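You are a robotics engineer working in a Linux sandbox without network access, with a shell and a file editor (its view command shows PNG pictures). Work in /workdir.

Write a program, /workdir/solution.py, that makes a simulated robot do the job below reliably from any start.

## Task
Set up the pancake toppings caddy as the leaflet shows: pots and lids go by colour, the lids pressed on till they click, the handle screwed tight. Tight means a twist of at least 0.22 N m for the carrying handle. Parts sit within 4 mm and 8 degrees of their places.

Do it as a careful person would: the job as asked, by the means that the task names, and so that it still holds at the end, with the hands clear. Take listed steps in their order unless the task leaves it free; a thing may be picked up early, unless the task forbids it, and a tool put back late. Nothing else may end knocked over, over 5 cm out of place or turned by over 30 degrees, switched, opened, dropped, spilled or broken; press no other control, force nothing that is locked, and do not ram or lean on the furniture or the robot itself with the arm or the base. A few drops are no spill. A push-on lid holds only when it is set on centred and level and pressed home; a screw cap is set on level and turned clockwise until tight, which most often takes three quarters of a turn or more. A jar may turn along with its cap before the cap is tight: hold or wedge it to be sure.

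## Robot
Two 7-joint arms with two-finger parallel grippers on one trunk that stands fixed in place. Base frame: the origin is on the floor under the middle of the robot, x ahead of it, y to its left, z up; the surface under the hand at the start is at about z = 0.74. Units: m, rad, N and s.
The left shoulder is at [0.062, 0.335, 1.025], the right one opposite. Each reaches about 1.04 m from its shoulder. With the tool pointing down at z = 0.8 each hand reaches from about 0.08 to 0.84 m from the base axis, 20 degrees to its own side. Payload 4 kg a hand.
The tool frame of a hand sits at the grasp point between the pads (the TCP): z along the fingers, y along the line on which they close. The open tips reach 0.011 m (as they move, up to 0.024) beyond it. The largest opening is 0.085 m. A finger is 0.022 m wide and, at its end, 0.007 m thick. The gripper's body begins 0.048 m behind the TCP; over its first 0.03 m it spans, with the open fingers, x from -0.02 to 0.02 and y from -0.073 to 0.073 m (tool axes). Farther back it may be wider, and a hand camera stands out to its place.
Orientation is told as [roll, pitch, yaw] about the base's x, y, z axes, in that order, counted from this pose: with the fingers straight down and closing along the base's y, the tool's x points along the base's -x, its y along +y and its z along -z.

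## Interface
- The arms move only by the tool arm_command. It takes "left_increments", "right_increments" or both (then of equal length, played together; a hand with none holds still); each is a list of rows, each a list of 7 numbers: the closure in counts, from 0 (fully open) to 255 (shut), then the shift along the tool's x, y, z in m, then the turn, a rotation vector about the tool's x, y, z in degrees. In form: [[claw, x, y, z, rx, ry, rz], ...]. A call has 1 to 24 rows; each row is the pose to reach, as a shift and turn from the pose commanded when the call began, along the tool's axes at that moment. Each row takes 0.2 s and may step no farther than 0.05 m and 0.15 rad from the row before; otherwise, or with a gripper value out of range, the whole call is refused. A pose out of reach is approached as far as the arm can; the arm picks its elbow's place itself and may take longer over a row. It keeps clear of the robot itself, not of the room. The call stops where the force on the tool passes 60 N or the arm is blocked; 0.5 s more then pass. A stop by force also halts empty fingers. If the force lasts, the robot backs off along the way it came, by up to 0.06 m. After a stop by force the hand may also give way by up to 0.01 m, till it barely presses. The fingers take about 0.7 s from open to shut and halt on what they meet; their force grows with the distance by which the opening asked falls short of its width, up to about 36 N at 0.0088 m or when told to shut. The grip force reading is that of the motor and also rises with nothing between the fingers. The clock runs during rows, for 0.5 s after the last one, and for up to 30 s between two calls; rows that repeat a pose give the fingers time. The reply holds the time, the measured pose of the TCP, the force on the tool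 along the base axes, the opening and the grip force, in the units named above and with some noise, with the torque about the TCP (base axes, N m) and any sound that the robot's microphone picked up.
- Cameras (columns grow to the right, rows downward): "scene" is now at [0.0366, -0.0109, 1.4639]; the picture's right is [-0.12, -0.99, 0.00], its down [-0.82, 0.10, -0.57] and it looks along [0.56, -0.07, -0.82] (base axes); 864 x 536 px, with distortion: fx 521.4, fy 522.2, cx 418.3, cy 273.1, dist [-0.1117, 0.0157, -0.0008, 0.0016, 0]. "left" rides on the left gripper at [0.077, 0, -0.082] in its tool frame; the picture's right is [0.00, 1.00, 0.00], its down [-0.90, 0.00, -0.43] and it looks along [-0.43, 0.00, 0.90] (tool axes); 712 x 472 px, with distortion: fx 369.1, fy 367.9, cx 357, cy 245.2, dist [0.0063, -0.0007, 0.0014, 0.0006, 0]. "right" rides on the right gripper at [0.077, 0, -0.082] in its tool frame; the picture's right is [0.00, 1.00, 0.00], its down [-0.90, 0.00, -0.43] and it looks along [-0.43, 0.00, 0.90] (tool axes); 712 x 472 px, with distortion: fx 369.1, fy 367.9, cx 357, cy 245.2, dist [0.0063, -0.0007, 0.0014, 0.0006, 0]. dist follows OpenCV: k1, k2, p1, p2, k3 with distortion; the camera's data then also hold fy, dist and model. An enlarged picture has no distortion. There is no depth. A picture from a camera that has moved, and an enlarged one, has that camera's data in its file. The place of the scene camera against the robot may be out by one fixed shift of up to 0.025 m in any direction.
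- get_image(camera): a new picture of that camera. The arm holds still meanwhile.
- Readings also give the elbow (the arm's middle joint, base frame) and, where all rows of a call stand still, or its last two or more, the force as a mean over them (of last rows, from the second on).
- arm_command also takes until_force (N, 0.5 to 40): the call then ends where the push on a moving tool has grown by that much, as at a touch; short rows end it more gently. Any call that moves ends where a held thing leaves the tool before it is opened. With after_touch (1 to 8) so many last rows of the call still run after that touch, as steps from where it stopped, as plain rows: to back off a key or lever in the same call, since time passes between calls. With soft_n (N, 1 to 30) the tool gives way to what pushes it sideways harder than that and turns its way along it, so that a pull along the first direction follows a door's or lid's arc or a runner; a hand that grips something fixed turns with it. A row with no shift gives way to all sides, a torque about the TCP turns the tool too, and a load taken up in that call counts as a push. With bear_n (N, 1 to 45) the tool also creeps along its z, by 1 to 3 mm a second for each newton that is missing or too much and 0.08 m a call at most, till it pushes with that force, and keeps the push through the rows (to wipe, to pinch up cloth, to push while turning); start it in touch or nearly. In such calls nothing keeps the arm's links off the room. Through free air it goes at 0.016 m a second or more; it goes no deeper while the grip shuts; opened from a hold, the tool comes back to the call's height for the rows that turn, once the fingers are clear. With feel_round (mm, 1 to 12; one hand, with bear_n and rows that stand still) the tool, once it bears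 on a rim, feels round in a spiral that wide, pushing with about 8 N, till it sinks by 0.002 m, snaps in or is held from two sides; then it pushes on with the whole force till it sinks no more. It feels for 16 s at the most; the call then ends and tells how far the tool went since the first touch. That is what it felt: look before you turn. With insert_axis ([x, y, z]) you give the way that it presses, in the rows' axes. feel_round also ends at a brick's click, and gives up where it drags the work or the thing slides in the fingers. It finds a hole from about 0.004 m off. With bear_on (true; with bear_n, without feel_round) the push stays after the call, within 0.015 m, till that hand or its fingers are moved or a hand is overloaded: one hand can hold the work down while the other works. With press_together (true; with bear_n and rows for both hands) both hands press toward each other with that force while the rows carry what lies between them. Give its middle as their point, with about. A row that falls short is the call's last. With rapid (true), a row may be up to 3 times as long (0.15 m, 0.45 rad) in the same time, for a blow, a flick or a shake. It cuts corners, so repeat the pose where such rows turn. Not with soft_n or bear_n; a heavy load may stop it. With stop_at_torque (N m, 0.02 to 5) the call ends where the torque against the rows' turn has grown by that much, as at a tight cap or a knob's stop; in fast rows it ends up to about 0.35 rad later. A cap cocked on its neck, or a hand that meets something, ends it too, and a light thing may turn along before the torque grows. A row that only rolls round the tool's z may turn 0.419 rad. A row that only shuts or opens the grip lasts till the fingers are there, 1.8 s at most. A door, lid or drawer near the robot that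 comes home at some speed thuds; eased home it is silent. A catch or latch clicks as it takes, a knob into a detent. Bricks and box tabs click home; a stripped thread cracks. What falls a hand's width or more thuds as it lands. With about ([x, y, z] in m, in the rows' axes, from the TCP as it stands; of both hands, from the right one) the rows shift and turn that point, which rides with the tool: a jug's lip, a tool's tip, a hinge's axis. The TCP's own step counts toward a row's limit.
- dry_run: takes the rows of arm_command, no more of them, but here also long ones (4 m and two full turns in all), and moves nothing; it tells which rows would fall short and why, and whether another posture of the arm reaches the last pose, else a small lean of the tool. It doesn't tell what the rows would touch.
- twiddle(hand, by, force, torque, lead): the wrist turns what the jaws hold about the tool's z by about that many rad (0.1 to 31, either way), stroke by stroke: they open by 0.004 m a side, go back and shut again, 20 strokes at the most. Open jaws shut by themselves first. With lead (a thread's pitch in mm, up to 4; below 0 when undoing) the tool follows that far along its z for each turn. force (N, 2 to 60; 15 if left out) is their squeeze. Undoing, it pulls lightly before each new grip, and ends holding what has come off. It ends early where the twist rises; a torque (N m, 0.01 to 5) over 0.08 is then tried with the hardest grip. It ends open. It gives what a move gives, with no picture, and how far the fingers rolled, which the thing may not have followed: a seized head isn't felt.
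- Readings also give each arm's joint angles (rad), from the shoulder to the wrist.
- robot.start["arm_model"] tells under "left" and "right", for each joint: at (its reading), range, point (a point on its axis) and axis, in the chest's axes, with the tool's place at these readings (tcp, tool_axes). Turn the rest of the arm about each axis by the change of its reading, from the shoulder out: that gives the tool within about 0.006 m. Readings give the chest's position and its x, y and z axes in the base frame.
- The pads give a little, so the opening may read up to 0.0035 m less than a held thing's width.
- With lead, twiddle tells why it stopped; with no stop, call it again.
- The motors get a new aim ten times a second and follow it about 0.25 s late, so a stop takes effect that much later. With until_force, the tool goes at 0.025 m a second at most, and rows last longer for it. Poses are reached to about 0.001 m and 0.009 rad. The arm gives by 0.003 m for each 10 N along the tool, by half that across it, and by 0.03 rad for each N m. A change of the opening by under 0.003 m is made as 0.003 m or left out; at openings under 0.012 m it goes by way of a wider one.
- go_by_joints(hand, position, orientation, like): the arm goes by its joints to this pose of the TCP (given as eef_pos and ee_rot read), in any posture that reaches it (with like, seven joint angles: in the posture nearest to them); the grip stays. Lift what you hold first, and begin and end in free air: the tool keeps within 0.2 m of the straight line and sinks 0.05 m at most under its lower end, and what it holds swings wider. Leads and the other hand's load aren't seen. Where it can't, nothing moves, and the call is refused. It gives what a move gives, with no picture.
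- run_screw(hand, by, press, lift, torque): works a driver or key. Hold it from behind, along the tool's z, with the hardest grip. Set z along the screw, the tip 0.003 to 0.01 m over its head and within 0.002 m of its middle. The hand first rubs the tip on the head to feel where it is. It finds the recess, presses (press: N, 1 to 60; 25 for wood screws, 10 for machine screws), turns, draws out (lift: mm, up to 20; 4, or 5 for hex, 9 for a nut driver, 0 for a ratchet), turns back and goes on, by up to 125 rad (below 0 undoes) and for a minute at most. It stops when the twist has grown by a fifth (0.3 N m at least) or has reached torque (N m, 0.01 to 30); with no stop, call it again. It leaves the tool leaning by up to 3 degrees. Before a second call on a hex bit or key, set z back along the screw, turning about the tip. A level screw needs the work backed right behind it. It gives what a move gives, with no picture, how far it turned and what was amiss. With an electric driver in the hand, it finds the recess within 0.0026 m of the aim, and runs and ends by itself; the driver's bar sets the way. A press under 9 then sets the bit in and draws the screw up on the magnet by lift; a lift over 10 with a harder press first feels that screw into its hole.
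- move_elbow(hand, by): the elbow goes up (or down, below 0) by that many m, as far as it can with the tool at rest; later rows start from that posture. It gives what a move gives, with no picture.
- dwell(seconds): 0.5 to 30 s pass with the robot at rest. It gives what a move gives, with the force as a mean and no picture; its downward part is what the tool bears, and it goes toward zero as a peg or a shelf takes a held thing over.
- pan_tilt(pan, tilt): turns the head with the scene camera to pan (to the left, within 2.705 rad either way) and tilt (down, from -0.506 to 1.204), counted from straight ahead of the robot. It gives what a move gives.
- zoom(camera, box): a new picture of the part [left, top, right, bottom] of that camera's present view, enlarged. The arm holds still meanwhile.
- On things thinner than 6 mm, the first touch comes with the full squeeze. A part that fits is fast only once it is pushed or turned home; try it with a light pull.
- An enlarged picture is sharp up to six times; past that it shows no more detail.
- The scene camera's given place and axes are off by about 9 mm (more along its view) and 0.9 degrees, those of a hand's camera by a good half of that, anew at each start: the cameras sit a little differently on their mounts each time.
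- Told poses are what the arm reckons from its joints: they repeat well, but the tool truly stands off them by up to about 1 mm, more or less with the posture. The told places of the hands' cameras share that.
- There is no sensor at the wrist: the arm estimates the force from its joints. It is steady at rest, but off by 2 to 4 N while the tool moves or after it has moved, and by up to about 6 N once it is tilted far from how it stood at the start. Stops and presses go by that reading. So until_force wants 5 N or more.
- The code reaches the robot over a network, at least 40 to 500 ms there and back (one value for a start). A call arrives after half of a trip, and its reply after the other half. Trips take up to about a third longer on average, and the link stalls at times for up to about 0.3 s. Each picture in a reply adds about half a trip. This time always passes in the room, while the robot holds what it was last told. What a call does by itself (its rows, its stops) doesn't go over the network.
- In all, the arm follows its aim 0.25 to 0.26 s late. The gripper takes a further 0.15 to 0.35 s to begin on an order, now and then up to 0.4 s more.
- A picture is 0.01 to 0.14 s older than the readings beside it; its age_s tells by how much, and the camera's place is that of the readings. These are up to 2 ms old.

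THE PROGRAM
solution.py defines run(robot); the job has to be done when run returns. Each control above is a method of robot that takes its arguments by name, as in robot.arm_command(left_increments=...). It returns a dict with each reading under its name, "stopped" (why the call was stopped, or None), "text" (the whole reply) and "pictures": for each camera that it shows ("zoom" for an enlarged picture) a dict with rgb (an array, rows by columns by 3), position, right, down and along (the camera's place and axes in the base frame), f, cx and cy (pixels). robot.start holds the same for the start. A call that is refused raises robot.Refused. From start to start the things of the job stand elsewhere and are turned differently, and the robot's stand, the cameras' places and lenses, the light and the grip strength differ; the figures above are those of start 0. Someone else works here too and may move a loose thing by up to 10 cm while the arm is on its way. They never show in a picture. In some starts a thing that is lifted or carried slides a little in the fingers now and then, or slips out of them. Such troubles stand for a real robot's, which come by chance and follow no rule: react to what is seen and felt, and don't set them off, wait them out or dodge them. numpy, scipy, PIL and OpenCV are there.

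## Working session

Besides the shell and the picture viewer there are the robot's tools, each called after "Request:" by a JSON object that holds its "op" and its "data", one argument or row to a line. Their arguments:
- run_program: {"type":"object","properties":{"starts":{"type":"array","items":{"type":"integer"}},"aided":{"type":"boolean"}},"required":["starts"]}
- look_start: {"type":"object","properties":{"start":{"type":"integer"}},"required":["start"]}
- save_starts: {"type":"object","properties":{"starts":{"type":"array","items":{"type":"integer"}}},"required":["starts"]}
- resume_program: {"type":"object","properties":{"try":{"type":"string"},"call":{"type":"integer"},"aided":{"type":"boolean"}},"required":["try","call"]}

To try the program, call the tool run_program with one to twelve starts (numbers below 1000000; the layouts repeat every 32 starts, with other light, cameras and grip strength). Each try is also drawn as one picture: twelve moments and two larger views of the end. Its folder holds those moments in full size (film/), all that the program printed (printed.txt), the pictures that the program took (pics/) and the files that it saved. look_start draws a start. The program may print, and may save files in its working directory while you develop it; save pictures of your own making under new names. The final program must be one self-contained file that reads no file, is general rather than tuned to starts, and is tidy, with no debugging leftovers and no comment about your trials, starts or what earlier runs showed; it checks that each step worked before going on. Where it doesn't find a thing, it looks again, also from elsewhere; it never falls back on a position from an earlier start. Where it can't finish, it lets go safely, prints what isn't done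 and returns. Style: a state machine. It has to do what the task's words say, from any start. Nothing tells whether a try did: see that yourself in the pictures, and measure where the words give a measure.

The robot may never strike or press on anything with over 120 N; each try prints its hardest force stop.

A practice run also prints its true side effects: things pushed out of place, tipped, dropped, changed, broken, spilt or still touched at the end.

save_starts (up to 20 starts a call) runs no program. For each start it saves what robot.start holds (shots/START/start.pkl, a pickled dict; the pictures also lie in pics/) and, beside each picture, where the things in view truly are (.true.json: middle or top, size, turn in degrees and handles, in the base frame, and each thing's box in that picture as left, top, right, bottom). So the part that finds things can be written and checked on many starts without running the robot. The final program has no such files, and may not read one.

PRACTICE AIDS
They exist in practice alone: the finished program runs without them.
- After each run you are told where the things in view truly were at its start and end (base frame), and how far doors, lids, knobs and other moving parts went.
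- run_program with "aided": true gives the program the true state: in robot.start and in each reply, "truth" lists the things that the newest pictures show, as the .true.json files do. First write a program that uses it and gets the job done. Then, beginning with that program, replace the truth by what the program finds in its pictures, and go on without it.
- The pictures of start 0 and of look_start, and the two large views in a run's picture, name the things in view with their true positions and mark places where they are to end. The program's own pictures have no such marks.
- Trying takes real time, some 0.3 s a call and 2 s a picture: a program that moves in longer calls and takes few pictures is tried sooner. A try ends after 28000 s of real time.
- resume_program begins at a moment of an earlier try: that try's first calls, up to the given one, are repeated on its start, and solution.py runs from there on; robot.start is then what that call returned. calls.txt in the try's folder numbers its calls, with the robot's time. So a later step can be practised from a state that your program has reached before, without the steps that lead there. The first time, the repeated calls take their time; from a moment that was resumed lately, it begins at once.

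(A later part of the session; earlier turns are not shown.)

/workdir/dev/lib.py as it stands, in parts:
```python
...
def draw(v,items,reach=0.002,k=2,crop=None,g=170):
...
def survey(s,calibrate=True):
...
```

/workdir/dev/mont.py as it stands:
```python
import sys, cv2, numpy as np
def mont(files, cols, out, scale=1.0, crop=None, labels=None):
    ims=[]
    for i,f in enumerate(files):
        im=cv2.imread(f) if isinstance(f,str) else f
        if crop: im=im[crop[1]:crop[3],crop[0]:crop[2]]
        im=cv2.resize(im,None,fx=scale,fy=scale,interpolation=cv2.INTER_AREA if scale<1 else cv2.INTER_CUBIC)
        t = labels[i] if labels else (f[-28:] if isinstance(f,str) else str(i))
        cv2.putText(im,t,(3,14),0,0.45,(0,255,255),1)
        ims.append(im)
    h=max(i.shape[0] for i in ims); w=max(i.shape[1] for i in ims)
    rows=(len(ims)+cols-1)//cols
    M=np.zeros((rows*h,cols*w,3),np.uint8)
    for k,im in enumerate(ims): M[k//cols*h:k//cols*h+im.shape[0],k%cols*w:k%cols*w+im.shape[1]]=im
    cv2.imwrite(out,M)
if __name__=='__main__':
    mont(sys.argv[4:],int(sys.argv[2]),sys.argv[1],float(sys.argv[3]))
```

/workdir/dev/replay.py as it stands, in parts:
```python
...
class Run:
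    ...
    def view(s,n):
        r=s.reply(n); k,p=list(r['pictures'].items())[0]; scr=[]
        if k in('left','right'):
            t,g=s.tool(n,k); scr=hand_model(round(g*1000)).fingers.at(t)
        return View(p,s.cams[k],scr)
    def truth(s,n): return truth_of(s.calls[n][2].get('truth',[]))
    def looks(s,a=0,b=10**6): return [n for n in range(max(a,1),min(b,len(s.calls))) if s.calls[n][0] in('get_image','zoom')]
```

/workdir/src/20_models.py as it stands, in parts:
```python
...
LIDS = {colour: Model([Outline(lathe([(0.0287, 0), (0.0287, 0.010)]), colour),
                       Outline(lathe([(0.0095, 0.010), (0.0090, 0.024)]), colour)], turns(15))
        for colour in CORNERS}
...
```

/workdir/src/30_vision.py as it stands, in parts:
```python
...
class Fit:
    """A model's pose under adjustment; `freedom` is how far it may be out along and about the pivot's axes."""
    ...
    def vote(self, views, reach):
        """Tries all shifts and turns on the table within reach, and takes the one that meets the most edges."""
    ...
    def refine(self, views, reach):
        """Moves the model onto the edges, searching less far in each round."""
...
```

```bash
cd /workdir && cat dev/lib.py dev/t18.py dev/t20.py
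```

```text
import pickle,glob,json,sys,os
sys.path.insert(0,'/workdir/dev')
from mont import mont
for _f in sorted(glob.glob('/workdir/src/*.py')): exec(compile(open(_f).read(),_f,'exec'))
from scipy.optimize import least_squares
np.set_printoptions(precision=4,suppress=True,linewidth=200)
def yaw_of(w): return bearing(w[:2,0])
def pic(r): return list(r['pictures'].values())[0]
def bgr(v,g=170): return np.clip(v.rgb*g,0,255).astype(np.uint8)[...,::-1].copy()
def draw(v,items,reach=0.002,k=2,crop=None,g=170):
    im=cv2.resize(bgr(v,g),None,fx=k,fy=k,interpolation=cv2.INTER_CUBIC); allp=[]
    for outlines,where in items:
        t=trace(v,outlines,where,reach); pp=v.project(moved(where,t.points)); allp+=list(pp)
        for a,b,f in zip(pp,t.pixels,t.found):
            if f: cv2.circle(im,tuple(((b+0.5)*k*16-8).astype(int)),16,(0,255,0),-1,cv2.LINE_AA,4)
            cv2.circle(im,tuple(((a+0.5)*k*16-8).astype(int)),12,(255,0,255) if f else (0,0,255),-1,cv2.LINE_AA,4)
    if crop and allp:
        lo=np.maximum(np.min(allp,0)-crop,0)*k; hi=(np.max(allp,0)+crop)*k; im=im[int(lo[1]):int(hi[1]),int(lo[0]):int(hi[0])]
    return im
def paramfit(make,x0,views,reaches=(0.004,0.002,0.001,0.001)):
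    """make(x)->(outlines,where); coordinate fit by distance of found pixels to hulls"""
    x=np.array(x0,float)
    for reach in reaches:
        ol,w=make(x); obs=[]
        for v in views:
            for i,o in enumerate(ol):
                if o.colour is None: continue
                sub=[p if j==i else p._replace(colour=None) for j,p in enumerate(ol)]
                t=trace(v,sub,w,reach); obs.append((v,i,t.pixels[t.found]))
        def res(x):
            ol,w=make(x); out=[]
            for v,i,px in obs:
                if len(px)==0: continue
                c,_=v.hull(moved(w,ol[i].points)); n,_=outward_normals(c)
                out.append((px@n.T-np.sum(c*n,1)).max(1)*apart(v.frame,w)/v.focal[0]*1000)
            return np.concatenate(out+[(x-np.array(x0))*30])
        s=least_squares(res,x,loss='cauchy',f_scale=reach*300,x_scale=0.001,diff_step=None,jac='3-point' if 0 else (lambda x: np.array([(res(x+e)-res(x-e))/2e-4 for e in np.eye(len(x))*1e-4]).T),max_nfev=8); x=s.x
    print('n',len(s.fun),'mad mm',np.median(np.abs(s.fun)))
    return x
def toolpose(r,h): return pose(r[h+'_eef_pos'],Rotation.from_euler('xyz',r[h+'_ee_rot']).as_matrix()@FINGERS_DOWN)
def rectify(v,where,lo,hi,z,res=0.00025,axes=(0,1,2),grid=0.01,g=170):
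    xs=np.arange(lo[0],hi[0],res); ys=np.arange(hi[1],lo[1],-res); X,Y=np.meshgrid(xs,ys)
    P=np.zeros(X.shape+(3,)); P[...,axes[0]]=X; P[...,axes[1]]=Y; P[...,axes[2]]=z
    px=v.project(moved(where,P)).astype(np.float32)
    im=np.clip(cv2.remap(v.rgb,px[...,0],px[...,1],cv2.INTER_CUBIC)*g,0,255).astype(np.uint8)[...,::-1].copy()
    if grid:
        o=im.copy()
        for x in np.arange(np.ceil(lo[0]/grid),hi[0]/grid)*grid:
            u=int(round((x-lo[0])/res)); cv2.line(o,(u,0),(u,len(ys)),(255,255,0),1); cv2.putText(im,f'{x*1000:.0f}',(u+1,len(ys)-3),0,0.35,(0,0,255),1)
        for y in np.arange(np.ceil(lo[1]/grid),hi[1]/grid)*grid:
            u=int(round((hi[1]-y)/res)); cv2.line(o,(0,u),(len(xs),u),(255,255,0),1); cv2.putText(im,f'{y*1000:.0f}',(0,u-1),0,0.35,(0,0,255),1)
        im=cv2.addWeighted(im,0.7,o,0.3,0)
    return im
NAMES={'red':'cranberry','green':'chives','yellow':'apple sauce','blue':'sour cream'}
def truth_of(lst):
    truth={}
    for t in lst: truth.setdefault(t['name'],[]).append(level(t['centre'][:2]+[t['foot_top_z'][0]],np.radians(t['yaw'])))
    return truth
def survey(s,calibrate=True):
    d=f'/workdir/runs/00{5 if 1<=s<=8 else 6}_start{s}'
    r=pickle.load(open(d+'/scene.pkl','rb')); p=pic(r); cam=Camera(p); v=View(p,cam); T=truth_of(r['truth'])
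    zp=json.load(open(d+'/pics/006_zoom.json')); zp['rgb']=cv2.imread(d+'/pics/006_zoom.png')[...,::-1]; z=View(zp,cam)
    if calibrate:
        th=[(LIDS[c],T[c+' pot lid'][0]) for c in NAMES if c+' pot lid' in T]+[(DECK,T['caddy deck'][0])]+[(ICE_PACK,w) for w in T['ice pack']]
        fits=[]
        for m,w in th:
            g=Fit(m,w,np.array([.03,.03,.001,0,0,.03*(not m.round)])).refine([v],.035)
            if g.support>0.5: f=Fit(m,w,np.zeros(6)); f.traces=g.traces; fits.append(f)
        adjust(fits,0.04,cam,np.array([.02]*3+[.02]*3))
    return v,z,T
class FakeRobot:
    class Refused(Exception): pass
    def __init__(s,n): s.start=pickle.load(open(f'/workdir/shots/{n}/start.pkl','rb'))
def truth_table(s):
    """Table filled from truth (handle, leaflet from the pictures)"""
    v,z,T=survey(s); t=Table()
    t.put(t.cooler,T['marble cooler'][0]); t.put(t.deck,T['caddy deck'][0])
    sp=T['topping spoon']; r=sp[0].copy(); r[:3,3]=np.mean([place_of(w) for w in sp],0); r[2,3]=TABLE; t.put(t.rack,r)
    for p,w in zip(t.parts[:2],T['ice pack']): t.put(p,w)
    for p in t.parts:
        c=p.name.split()[0]
        if p.name.endswith('pot'): t.put(p,T[NAMES[c]+' pot'][0])
        if p.name.endswith('lid'): t.put(p,T[c+' pot lid'][0])
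    t.put(t.leaflet,t.candidates(t.leaflet,[v])[0].where)
    t.put(t.parts[3],pickle.load(open('/workdir/dev/handles.pkl','rb'))[s])
    return t,v,z,T

def set_tool(arm,tool,opening=None):
    r=arm.link.readings; r[arm.name+'_eef_pos']=place_of(tool).tolist(); r[arm.name+'_ee_rot']=Rotation.from_matrix(tool[:3,:3]@FINGERS_DOWN).as_euler('xyz').tolist()
    q=list(r[arm.name+'_joint angles']); q[6]=arm.posture(tool)[2]; r[arm.name+'_joint angles']=q
    if opening is not None: r[arm.name+'_finger_gap']=opening
def desc(tool): return 'y%.0f/l%.0f'%(np.degrees(wrapped(yaw_and_lean(tool)[0])),np.degrees(lean_of(tool)))
exec(open('/workdir/dev/lib.py').read())
import time
for s in map(int,sys.argv[1:]):
    t,v,z,T=truth_table(s); L=Link(FakeRobot(s)); arms=[Arm(L,n) for n in('left','right')]; out=[]; tmax=0
    for a in arms: set_tool(a,a.home)
    for part in t.parts:
        for k in range(4):
            t0=time.process_time()
            p=plan_transfer(t,arms,part)
            if not p: out.append("!!noplan "+part.name); break
            dt=time.process_time()-t0; tmax=max(tmax,dt)
            a=p.arm; pick=part.where@p.way@p.grip.tool; put=p.goal.where@p.grip.tool; txt='%s:%s%.1f %s>%s'%(part.name[0]+part.name[-3:],a.name[0].upper(),p.cost,desc(pick),desc(put))
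            try:
                set_tool(a,a.tool,p.grip.width+p.grip.slack)
                over=a.in_reach(shift(z=0.07)@pick); route(a,over,a.hand.skin,t.solids())
                set_tool(a,pick,p.grip.width); body=np.vstack([a.hand.skin,moved(inverse(p.grip.tool),part.model.skin)])
                set_tool(a,shift(z=0.02 if not part.holder else part.entry)@pick)
                route(a,shift(z=part.entry)@put,body,t.solids(part))
            except Trouble as e: txt+=' !!'+str(e)
            set_tool(a,shift(z=0.07)@put)
            part.place=p.goal; out.append(txt)
            if p.final: part.done=True; break
        if part is t.deck and part.done:
            t.cooler.place=Place(None,t.cooler.where@part.place.seat@shift(z=-DECK_HEIGHT)); part.place=Place(t.cooler,shift(z=DECK_HEIGHT))
    print(s,'%.1fs'%tmax,' | '.join(out))
exec(open('/workdir/dev/replay.py').read())
R=Run(sys.argv[1]); L=Link(FakeRobot(6)); A={h:Arm(L,h) for h in('left','right')}
last={}
for n in range(1,len(R.calls)):
    c,k,r=R.calls[n]
    for h in sys.argv[2:]:
        if r and h+'_eef_pos' in r:
            q=np.array(r[h+'_joint angles'])
            if h not in last or np.abs(q-last[h]).max()>0.45:
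                t=toolpose(r,h); print(n,h[0],c[:5],np.round(place_of(t),2),desc(t),np.round(q,2),np.round(A[h].posture(t),2),np.round(r[h+'_elbow'],2)); last[h]=q
```

```bash
cd /workdir && cut -c1-220 runs/012_start1/log.txt | sed -n 1,200p | awk 'NR>28' | head -120
```

```text
38|85   fit conf cooler 0.64/321 (-3.5 1.9 0.2)0.6d T(10.3 0.8 0.3)-0.6d
38|85   fit conf ice pack 1.00/41 (-1.2 0.8 -0.0)0.4d T(14.9 1.9 -0.0)-0.8d
38|85   fit conf ice pack 0.95/42 (0.4 -4.1 -0.0)0.4d T(9.4 -1.5 -0.2)-1.2d
38|85   fit conf red lid 1.00/25 (1.0 0.4 0.0)9.9d T(1.7 -0.7 0.1)
38|85   cand red lid None 1.00/25@(454.7 -198.6)T(1.7 -0.6 0.0)
39|85   cand red lid 0.04 0.57/124@(452.8 -199.8)T(-0.2 -1.8 0.1)
44|100   cand red lid 0.2 0.51/110@(453.9 -199.0)T(0.9 -1.0 0.6) 0.47/110@(454.2 -199.0)
50|118   cand red lid 0.2
55|130   cand red lid 0.2
60|146   cand red lid 0.2 0.19/63@(610.0 -329.4)T(157.0 -131.4 0.1) 0.06/64@(607.6 -385.8) 0.01/108@(587.5 -296.5)
64|155   cand red lid 0.2 0.62/24@(649.2 -243.8)T(196.2 -45.8 0.2) 0.27/59@(613.8 -273.5)
64|155   fit conf green lid 1.00/24 (-0.6 0.1 0.0)6.4d T(-1.1 -6.2 0.2)
64|155   cand green lid None 1.00/24@(494.9 -474.3)T(-1.1 -6.3 0.0)
65|155   cand green lid 0.04 0.62/114@(492.9 -475.1)T(-3.1 -7.1 0.1)
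65|155   fit conf yellow lid 1.00/24 (0.1 -0.1 0.0)0.3d T(0.4 -4.3 0.1)
65|155   cand yellow lid None 1.00/24@(468.3 -345.4)T(0.3 -4.4 0.0)
66|155   cand yellow lid 0.04 0.61/120@(466.4 -346.0)T(-1.6 -5.0 0.1)
66|155   fit conf blue lid 0.91/22 (-14.9 5.9 -0.0)0.3d T(1.8 -6.6 0.0)
66|155   cand blue lid None 0.91/22@(783.5 -438.0)T(9.5 -11.0 0.1)
67|155   cand blue lid 0.04 0.91/92@(777.9 -436.4)T(3.9 -9.4 0.0)
67|155   fit conf handle 0.98/45 (-0.3 1.4 0.3)0.3d 
67|155   cand handle None 0.98/45@(736.3 213.7) 0.39/38@(754.8 200.0) 0.37/35@(822.4 193.8)
68|155   cand handle 0.04 0.59/108@(734.3 211.6) 0.18/104@(749.8 199.5)
68|155   fit conf red pot 0.92/24 (-6.3 1.3 -0.0)4.5d T(5.3 -6.2 0.0)
68|155   cand red pot None 0.92/24@(652.5 -314.2)T(5.5 -6.2 0.1) 0.54/24@(423.7 -184.5) 0.04/24@(454.6 -197.9)
69|155   cand red pot 0.04 0.69/89@(652.6 -314.8)T(5.6 -6.8 0.0) 0.16/87@(676.6 -334.7)
69|155   fit conf green pot 0.79/24 (-4.9 0.4 -0.0)4.8d T(7.1 -4.0 0.0)
69|155   cand green pot None 0.79/24@(704.3 -206.9)T(6.3 -3.9 0.0) 0.04/24@(740.1 -219.4) 0.00/24@(764.0 -222.0)
70|155   cand green pot 0.04 0.59/85@(706.5 -207.7)T(8.5 -4.7 0.1) 0.12/83@(745.0 -222.1)
70|155   fit conf yellow pot 0.79/24 (-6.0 1.8 -0.0)7.1d T(3.6 -2.1 0.0)
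70|155   cand yellow pot None 0.75/24@(553.2 -194.6)T(4.2 -2.6 0.0) 0.08/24@(590.1 -211.1)
71|155   cand yellow pot 0.04 0.71/99@(554.1 -194.8)T(5.1 -2.8 0.2) 0.07/95@(594.2 -213.2)
71|155   fit conf blue pot 0.50/24 (-4.4 1.1 -0.0)0.3d T(13.1 -9.4 0.1)
71|155   cand blue pot None 0.50/24@(781.7 -298.7)T(12.7 -8.7 0.1) 0.00/24@(671.0 -267.0) 0.00/24@(521.0 51.0)
72|155   cand blue pot 0.04 0.78/79@(776.3 -297.8)T(7.3 -7.8 0.0)
72|155 CHOOSE  
73|155   fit revi red lid 0.00/24 (0.0 0.0 0.0)0.0d T(196.2 -45.8 0.2)
74|155   cand red lid 0.14
78|172   fit conf cooler 0.52/1636 (-11.4 -0.3 0.0)0.2d T(-1.1 0.4 0.3)-0.4d
78|172 APPROACH ice pack right cost 0.7 w54 yaw -101 lean 0 final True from (696.4 -75.5 748.3) to (470.6 -36.1 754.3)
80|176   fit conf ice pack 0.93/163 (-10.3 1.1 4.6)1.0d T(-0.9 -0.4 4.4)-0.2d
82|178   fit conf ice pack 1.00/162 (0.3 0.8 1.9)0.2d T(-0.7 0.4 6.3)-0.3d
82|178 GRASP ice pack 
89|186   fit conf ice pack 0.99/147 (-0.4 0.1 0.8)0.0d T(-1.0 0.5 7.1)-0.4d
91|188   fit conf ice pack 0.93/128 (-0.3 0.8 -0.1)0.3d T(-0.4 0.3 7.0)-0.6d
92|190 CARRY ice pack held (1.0 -0.8 -1.6)0.5d gap 54.0
94|195   hold T(0.3 1.0 7.4)-0.3d
94|195   fit conf cooler 0.55/201 (3.7 2.2 1.6)0.6d T(2.6 2.6 1.9)0.1d
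96|196   hold T(1.3 1.1 8.0)-0.3d
96|196   fit conf cooler 0.59/202 (0.2 -0.8 0.6)0.1d T(2.9 1.8 2.5)0.1d
99|200 INSERT ice pack 
100|202     arm_command STOP touch  
101|219     arm_command    nce the first touch: [-0.0064, -0.0018, -0.0024]
chest position: [-0.0001, -0.0001, 1.0248]
chest axes: [[1.0, 0.0, 0.0001], [0.0, 1.0, 0.0001], [-0.0001, -0.0001, 1.0]]
head pan, tilt: [0.002, 0.949]
102|220     arm_command STOP touch  
102|220 TROUBLE it stopped 3 mm above its place
102|220 RECOVER ice pack 
103|222 CARRY ice pack held (0.0 -0.0 0.0)0.0d gap 54.0
105|225   SLID (-1.0 -0.0 0.9)2.0d
105|225   hold T(-0.4 1.0 5.7)-1.1d
105|225   fit conf cooler 0.48/197 (-4.0 -3.6 -0.5)1.0d T(0.8 1.2 2.0)1.0d
107|227   hold T(-0.3 0.9 6.7)-1.0d
107|227   fit conf cooler 0.57/194 (-1.3 -1.2 0.6)1.1d T(-0.4 0.1 2.6)-0.1d
112|232 INSERT ice pack 
113|234     arm_command STOP touch  
114|252     arm_command    ool went since the first touch: [0.0014, -0.0043, -0.0023]
chest position: [-0.0001, -0.0, 1.0248]
chest axes: [[1.0, 0.0, 0.0002], [0.0, 1.0, 0.0], [-0.0002, 0.0, 1.0]]
head pan, tilt: [0.002, 0.949]
115|253     arm_command STOP touch  
115|253 RELEASE ice pack at (2.4 -3.3 0.3)0.5d F[ 3.   2.2 -0.8]
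118|256   fit rele ice pack 0.98/166 (4.5 -4.0 2.5)0.2d T(0.7 1.1 5.0)0.0d
118|256 TROUBLE it does not sit in its place
118|256 RECOVER ice pack 
120|259 SURVEY ice pack 
122|264   fit conf leaflet 0.70/180 (-0.2 0.1 0.1)0.0d 
122|264   fit conf deck 0.52/189 (8.9 13.1 0.2)1.3d T(7.9 13.0 0.6)-1.0d
122|264   cand deck None 0.49/189@(497.2 365.8)T(8.2 12.8 0.2)-0.8d 0.11/164@(714.5 -441.9)
123|264   cand deck 0.04 0.53/408@(497.0 362.3)T(8.0 9.3 0.8)-1.1d 0.19/414@(490.9 355.5) 0.19/405@(502.9 373.4)
124|264   cand deck 0.04 0.09/394@(721.4 -471.3)T(232.4 -824.3 -0.0)71.5d 0.09/385@(706.5 -437.9)
128|276   cand deck 0.2 0.91/870@(488.0 352.8)T(-1.0 -0.2 0.1)0.3d 0.92/870@(488.0 352.8)
128|276   fit conf spoon rack 0.89/63 (-0.1 0.1 0.0)0.0d 
128|276   fit conf cooler 0.54/308 (10.1 -5.0 0.1)0.1d T(6.7 -0.9 2.7)0.0d
128|276   fit conf ice pack 1.00/41 (-0.0 0.2 -0.0)0.2d T(14.9 2.0 -0.1)-1.0d
128|276   fit conf red lid 0.00/24 (0.0 0.0 0.0)0.0d T(196.2 -45.8 0.2)
128|276   cand red lid None 1.00/25@(454.7 -198.6)T(1.7 -0.6 0.0)
129|276   cand red lid 0.04 0.58/124@(452.8 -199.8)T(-0.2 -1.8 0.1)
134|290   cand red lid 0.2 0.60/111@(453.6 -197.6)T(0.6 0.4 0.8) 0.55/111@(454.1 -198.4)
134|290   fit conf green lid 1.00/24 (2.0 0.8 0.0)11.1d T(-1.1 -6.3 0.1)
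134|290   cand green lid None 1.00/24@(494.9 -474.3)T(-1.1 -6.3 0.0)
135|290   cand green lid 0.04 0.62/114@(492.9 -474.9)T(-3.1 -6.9 0.1)
135|290   fit conf yellow lid 1.00/24 (1.9 0.6 0.0)1.9d T(0.3 -4.4 0.1)
135|290   cand yellow lid None 1.00/24@(468.4 -345.4)T(0.4 -4.4 0.0)
136|290   cand yellow lid 0.04 0.59/120@(466.4 -346.0)T(-1.6 -5.0 0.1)
140|299   cand yellow lid 0.2 0.60/111@(469.1 -341.5)T(1.1 -0.5 0.6) 0.63/111@(469.1 -341.4)
140|299   fit conf blue lid 0.91/22 (-2.2 2.8 -0.0)7.9d T(1.6 -6.6 0.0)
140|299   cand blue lid None 0.91/22@(776.1 -433.7)T(2.1 -6.7 -0.1)
141|299   cand blue lid 0.04
145|308   cand blue lid 0.2 0.65/111@(774.7 -428.2)T(0.7 -1.2 0.6) 0.65/111@(774.6 -428.5)
145|308   fit conf handle 1.00/45 (1.2 1.3 -0.1)0.9d 
145|308   cand handle None 1.00/45@(736.3 213.6) 0.39/38@(754.4 200.3) 0.33/18@(1003.2 242.4)
146|308   cand handle 0.04 0.60/108@(734.2 211.6) 0.16/102@(749.9 202.0)
146|308   fit conf red pot 0.88/24 (0.1 0.4 0.0)8.5d T(5.7 -6.4 0.0)
146|308   cand red pot None 0.88/24@(652.0 -314.1)T(5.0 -6.1 0.0) 0.00/24@(673.9 -327.2)
147|308   cand red pot 0.04 0.70/89@(652.5 -314.7)T(5.5 -6.7 0.1) 0.07/87@(683.4 -329.3)
147|308   fit conf green pot 0.79/24 (-1.2 0.7 -0.0)3.0d T(7.3 -4.0 0.1)
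147|308   cand green pot None 0.75/24@(705.0 -206.9)T(7.0 -3.9 0.0) 0.04/24@(735.9 -212.1) 0.00/24@(761.0 -222.0)
148|308   cand green pot 0.04 0.65/85@(706.5 -207.7)T(8.5 -4.7 0.1) 0.13/83@(745.8 -218.8)
148|308   fit conf yellow pot 0.75/24 (-1.3 0.8 0.0)6.7d T(3.8 -2.1 0.2)
148|308   cand yellow pot None 0.79/24@(553.0 -194.4)T(4.0 -2.4 0.0) 0.08/24@(590.3 -211.2)
149|308   cand yellow pot 0.04 0.69/99@(554.0 -194.9)T(5.0 -2.9 0.2) 0.08/95@(594.0 -213.1)
149|308   fit conf blue pot 0.46/24 (5.8 0.6 0.0)3.1d T(13.1 -7.2 0.0)
149|308   cand blue pot None 0.46/24@(781.7 -297.8)T(12.7 -7.8 0.1) 0.00/24@(671.0 -267.0) 0.00/24@(569.0 534.0)
150|308   cand blue pot 0.04 0.67/79@(776.3 -297.8)T(7.3 -7.8 0.1)
150|308 CHOOSE ice pack 
151|308   fit revi blue pot 0.29/24 (4.7 1.1 0.1)0.4d T(11.9 -6.7 0.2)
152|308   cand blue pot 0.14 0.56/45@(778.0 -298.9)T(9.0 -8.9 0.0)
157|328   fit conf cooler 0.54/1415 (-6.7 2.0 -1.3)0.5d T(0.0 1.0 1.3)0.5d
```

```bash
cd /workdir && cut -c1-260 runs/012_start1/log.txt | sed -n 1,30p; echo; cut -c1-260 runs/012_start6/log.txt | grep -n calib; ls runs/012_start1 runs/012_start1/pics | head -60
```

```text
0|0 CALIBRATE  
4|8   cand leaflet None 0.71/180@(821.9 -23.9) 0.65/180@(806.1 -27.5) 0.62/180@(829.4 -22.5)
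4|8   cand deck None 0.71/190@(498.3 360.2)T(9.3 7.2 0.4)-0.8d 0.24/192@(492.1 352.1) 0.18/201@(484.0 -408.6)
4|8   cand spoon rack None 0.93/71@(758.0 375.8) 0.87/71@(759.2 368.4) 0.71/70@(764.0 335.0)
4|8   cand cooler None 0.64/321@(503.8 8.9)T(13.8 -1.1 0.1)-0.0d 0.66/321@(503.9 8.9) 0.58/322@(502.8 7.0)
4|8   cand ice pack None 1.00/41@(751.6 80.9)T(16.6 0.9 -0.0)-0.4d 0.90/42@(699.7 -76.4)
4|8   cand ice pack None 0.90/42@(699.7 -76.4)T(12.7 -2.4 -0.0)-0.3d 0.60/42@(696.2 -95.5) 0.45/42@(704.2 -50.2)
4|8   cand red lid None 1.00/25@(460.1 -200.9)T(7.1 -2.9 0.0) 0.79/24@(694.8 -334.3)
4|8   cand green lid None 1.00/24@(502.9 -477.7)T(6.9 -9.7 0.0) 0.71/24@(749.1 -219.3)
4|8   cand yellow lid None 1.00/24@(475.2 -348.2)T(7.2 -7.2 0.0) 0.75/24@(589.5 -207.8)
4|8   cand blue lid None 0.91/22@(790.7 -439.5)T(16.7 -12.5 0.0)
4|8   cand handle None 0.98/45@(736.0 212.0) 0.36/39@(752.7 199.9) 0.28/18@(1006.1 242.4)
4|8   cand red pot None 0.83/24@(658.6 -315.4)T(11.6 -7.4 0.0) 0.04/24@(684.4 -326.4)
4|8   cand green pot None 0.71/24@(710.1 -207.4)T(12.1 -4.4 0.0) 0.08/24@(747.1 -222.4)
4|8   cand yellow pot None 0.75/24@(558.6 -195.9)T(9.6 -3.9 0.0) 0.08/24@(595.8 -211.1)
4|8   cand blue pot None 0.50/24@(786.5 -300.5)T(17.5 -10.5 0.1) 0.00/24@(677.0 -270.0) 0.00/24@(527.0 48.0)
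16|39   calib True (-0.5 3.8 1.6 -1.0 7.1 -4.8) ice packT(16.6 0.9 -0.0)-0.4d ice packT(12.7 -2.4 -0.0)-0.3d deckT(-1.1 -0.3 0.3)0.3d red lidT(7.1 -2.9 0.0) green lidT(6.9 -9.7 0.0) yellow lidT(7.2 -7.2 0.0) blue lidT(16.7 -12.5 0.0)
29|68   calib True (0.1 0.4 4.4 2.6 3.2 5.2) ice packT(16.6 0.9 -0.0)-0.4d ice packT(8.6 2.7 -0.2)-0.8d deckT(-1.1 -0.3 0.3)0.3d red lidT(0.3 -1.2 0.1) green lidT(-0.1 -6.4 0.2) yellow lidT(0.2 -4.0 0.1) blue lidT(16.7 -12.5 0.0)
31|73   calib True (0.5 5.5 -3.6 3.1 -2.5 7.7) ice packT(16.2 1.0 -0.0)-0.4d ice packT(8.9 2.5 -0.2)-0.8d deckT(-1.1 -0.3 0.3)0.3d red lidT(0.7 -1.2 0.1) green lidT(-0.5 -6.3 0.2) yellow lidT(0.3 -4.2 0.1) blue lidT(16.7 -12.5 0.0)
31|73   cpu 11
31|73 SURVEY  
32|73   fit conf leaflet 0.71/180 (-1.9 -0.0 0.1)1.0d 
32|73   fit conf deck 0.52/189 (9.0 13.5 0.2)1.4d T(7.9 13.2 0.5)-1.1d
32|73   cand deck None 0.53/189@(497.1 366.0)T(8.1 13.0 0.2)-1.0d 0.10/162@(714.5 -448.0)
33|73   cand deck 0.04 0.52/408@(497.0 362.3)T(8.0 9.3 0.9)-1.1d 0.19/415@(490.3 354.8) 0.19/405@(502.7 373.0)
34|73   cand deck 0.04 0.09/390@(719.8 -470.5)T(230.8 -823.5 -0.0)69.9d
38|85   cand deck 0.2 0.96/872@(488.0 352.9)T(-1.0 -0.1 0.4)0.3d 0.96/872@(488.0 352.9)
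38|85   fit conf spoon rack 0.89/64 (1.7 4.0 0.0)0.6d 
38|85   fit conf cooler 0.64/321 (-3.5 1.9 0.2)0.6d T(10.3 0.8 0.3)-0.6d
38|85   fit conf ice pack 1.00/41 (-1.2 0.8 -0.0)0.4d T(14.9 1.9 -0.0)-0.8d

17:16|40   calib True (-3.3 -1.2 -0.1 -7.4 1.9 -3.4) ice packT(22.2 -0.6 -0.0)-1.7d ice packT(19.2 -4.0 -0.0)-0.8d deckT(-0.1 0.4 0.2)-0.2d red lidT(12.4 -2.8 0.0) green lidT(7.7 -6.3 -0.0) yellow lidT(7.7 -2.2 -0.0) blue lidT(17.3 -14.1 0.1)
18:29|70   calib True (-3.4 0.7 2.4 4.4 7.1 2.2) ice packT(-4.9 -0.6 -0.0)0.0d ice packT(-3.5 -0.6 -0.5)-0.1d deckT(-0.1 0.4 0.2)-0.2d red lidT(-1.2 -1.1 0.1) green lidT(-1.5 -0.0 -0.0) yellow lidT(-1.1 -0.8 0.4) blue lidT(17.3 -14.1 0.1)
19:31|76   calib True (2.4 3.2 4.8 -12.7 -2.4 -16.3) ice packT(-4.8 -0.6 -0.0)0.0d ice packT(-3.4 -0.5 -0.5)-0.1d deckT(-0.1 0.4 0.2)-0.2d red lidT(-1.2 -0.9 0.1) green lidT(-1.6 -0.3 -0.0) yellow lidT(-1.2 -0.8 0.4) blue lidT(17.3 -14.1 0.1)
runs/012_start1:
calls.txt
film
film.png
log.txt
pics
printed.txt
replies.pkl
solution.py

runs/012_start1/pics:
000_left.json
000_left.png
000_right.json
000_right.png
000_scene.json
000_scene.png
005_scene.json
005_scene.png
008_left.json
008_left.png
010_left.json
010_left.png
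013_left.json
013_left.png
015_left.json
015_left.png
018_left.json
018_left.png
020_left.json
020_left.png
024_right.json
024_right.png
027_right.json
027_right.png
029_right.json
029_right.png
032_right.json
032_right.png
034_right.json
034_right.png
037_right.json
037_right.png
040_scene.json
040_scene.png
041_scene.json
041_scene.png
042_zoom.json
042_zoom.png
043_zoom.json
043_zoom.png
046_left.json
046_left.png
049_left.json
049_left.png
050_zoom.json
050_zoom.png
054_right.json
054_right.png
057_right.json
```

```bash
cd /workdir && python3 dev/mont.py /tmp/a.png 3 0.7 runs/012_start1/pics/0{24,27,29,32,34,37}_right.png && python3 - <<'E'
exec(open('/workdir/dev/lib.py').read())
for s in range(16):
    v,z,T=survey(s,False)
    print(s,*['%s(%.2f %.2f)'%(k[:6],*w[:2,3]) for k in ('caddy deck','marble cooler','ice pack','red pot lid','green pot lid','yellow pot lid','blue pot lid') for w in T.get(k,[])])
E
```

```text
0 caddy (0.47 0.16) marble(0.54 -0.05) ice pa(0.73 0.03) ice pa(0.74 -0.14) red po(0.51 -0.29) green (0.55 -0.47) yellow(0.34 -0.32) blue p(0.72 -0.44)
1 caddy (0.49 0.35) marble(0.49 0.01) ice pa(0.73 0.08) ice pa(0.69 -0.07) red po(0.45 -0.20) green (0.50 -0.47) yellow(0.47 -0.34) blue p(0.77 -0.43)
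2 caddy (0.46 0.32) marble(0.52 0.07) ice pa(0.71 -0.04) ice pa(0.79 -0.03) red po(0.40 -0.10) green (0.59 -0.35) yellow(0.57 -0.20) blue p(0.86 -0.33)
3 caddy (0.47 0.27) marble(0.58 -0.03) ice pa(0.73 0.09) ice pa(0.73 -0.08) red po(0.33 -0.20) green (0.69 -0.45) yellow(0.53 -0.30) blue p(0.89 -0.34)
4 caddy (0.48 0.15) marble(0.38 -0.17) ice pa(0.69 -0.06) ice pa(0.70 -0.20) red po(0.41 -0.40) green (0.53 -0.57) yellow(0.52 -0.46) blue p(0.80 -0.53)
5 caddy (0.41 0.21) marble(0.53 -0.11) ice pa(0.73 0.03) ice pa(0.72 -0.15) red po(0.53 -0.26) green (0.62 -0.46) yellow(0.53 -0.34) blue p(0.76 -0.53)
6 caddy (0.49 0.25) marble(0.55 -0.03) ice pa(0.72 0.10) ice pa(0.73 -0.08) red po(0.55 -0.20) green (0.55 -0.43) yellow(0.44 -0.29) blue p(0.77 -0.46)
7 caddy (0.46 0.26) marble(0.45 -0.02) ice pa(0.73 0.07) ice pa(0.65 0.06) red po(0.45 -0.20) green (0.61 -0.45) yellow(0.47 -0.37) blue p(0.70 -0.43)
8 caddy (0.44 0.30) marble(0.55 0.00) ice pa(0.75 0.07) ice pa(0.72 -0.08) red po(0.37 -0.14) green (0.51 -0.33) yellow(0.38 -0.32) blue p(0.73 -0.39)
9 caddy (0.47 0.36) marble(0.59 0.03) ice pa(0.74 0.18) ice pa(0.74 -0.01) red po(0.54 -0.15) green (0.49 -0.34) yellow(0.43 -0.21) blue p(0.77 -0.40)
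10 caddy (0.42 0.38) marble(0.54 0.06) ice pa(0.72 0.18) ice pa(0.74 0.02) red po(0.45 -0.14) green (0.56 -0.28) yellow(0.35 -0.15) blue p(0.79 -0.37)
11 caddy (0.41 0.26) marble(0.50 -0.02) ice pa(0.71 0.07) ice pa(0.73 -0.08) red po(0.49 -0.21) green (0.46 -0.46) yellow(0.40 -0.28) blue p(0.77 -0.40)
12 caddy (0.48 0.32) marble(0.47 0.05) ice pa(0.72 0.14) ice pa(0.70 -0.03) red po(0.52 -0.15) green (0.52 -0.31) yellow(0.39 -0.15) blue p(0.66 -0.43)
13 caddy (0.45 0.34) marble(0.51 0.03) ice pa(0.72 0.12) ice pa(0.70 -0.03) red po(0.40 -0.20) green (0.63 -0.36) yellow(0.52 -0.24) blue p(0.83 -0.26)
14 caddy (0.46 0.26) marble(0.56 -0.08) ice pa(0.90 0.24) ice pa(0.73 -0.07) red po(0.53 -0.26) green (0.52 -0.46) yellow(0.42 -0.25) blue p(0.71 -0.47)
15 caddy (0.49 0.34) marble(0.57 -0.05) ice pa(0.55 0.18) ice pa(0.72 0.04) red po(0.50 -0.24) green (0.58 -0.42) yellow(0.47 -0.34) blue p(0.76 -0.44)
```

View /tmp/a.png

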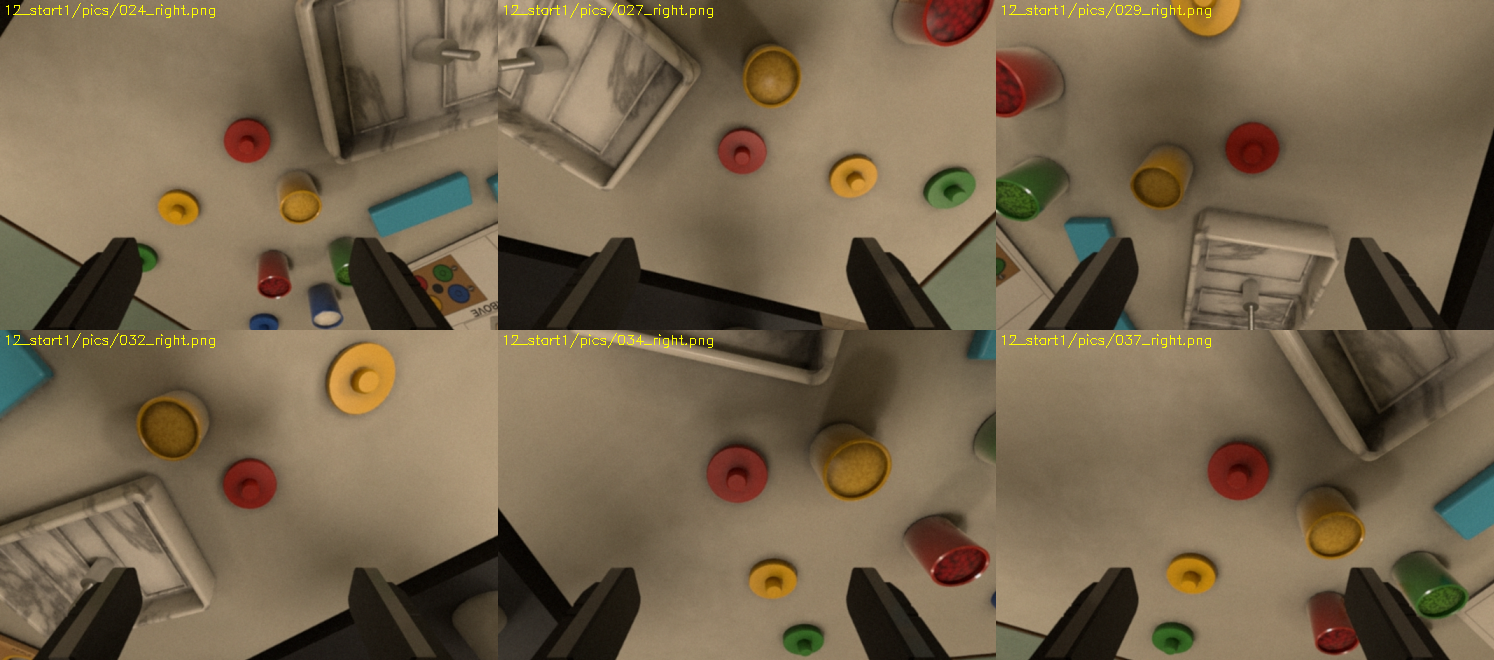

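```bash
cd /workdir && cat > dev/t22.py <<'E'
exec(open('/workdir/dev/replay.py').read())
R=Run('012_start1'); ims=[]
for n in R.looks(17,30):
    v=R.view(n); T=R.truth(n)
    for c in ('red','yellow'):
        if c+' pot lid' not in T: continue
        f=Fit(LIDS[c],T[c+' pot lid'][0],(0.01,0.01,0.001,0,0,0)).vote([v],0.008).refine([v],0.003)
        print(n,c,f.support,f.in_sight,(f.where-T[c+' pot lid'][0])[:3,3]*1000)
        im=draw(v,[(f.outlines,f.frame)],k=4,crop=10); ims.append(cv2.resize(im,(360,int(360*im.shape[0]/im.shape[1]))))
H=max(i.shape[0] for i in ims); ims=[np.pad(i,((0,H-i.shape[0]),(0,0),(0,0))) for i in ims][:8]
cv2.imwrite('/tmp/a.png',np.vstack([np.hstack(ims[:4]),np.hstack(ims[4:8])]))
E
python3 dev/t22.py
```

```text
19 red 0.82 50 [ 0.7137 -0.9016  0.0938]
19 yellow 0.9761904761904762 42 [ 0.2283 -4.0304  0.0606]
21 red 0.7843137254901961 51 [-0.1271  0.9218  0.1587]
21 yellow 0.8571428571428571 49 [ 0.2909 -2.7256  0.2332]
23 red 0.6666666666666666 57 [1.1217 0.8356 0.2503]
23 yellow 0.8648648648648649 37 [ 3.2137 -2.5195  0.0894]
25 red 0.7857142857142857 56 [0.2397 1.3447 0.1809]
25 yellow 0.4666666666666667 75 [-0.0748 -2.4884  0.0993]
27 red 0.59375 64 [-1.4887 -0.7641  0.1971]
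27 yellow 0.9375 48 [-0.0991 -4.0157  0.3547]
29 red 0.676923076923077 65 [ 0.7224 -1.8644  0.1236]
29 yellow 0.96 50 [-0.0209 -5.2882  0.3874]
```

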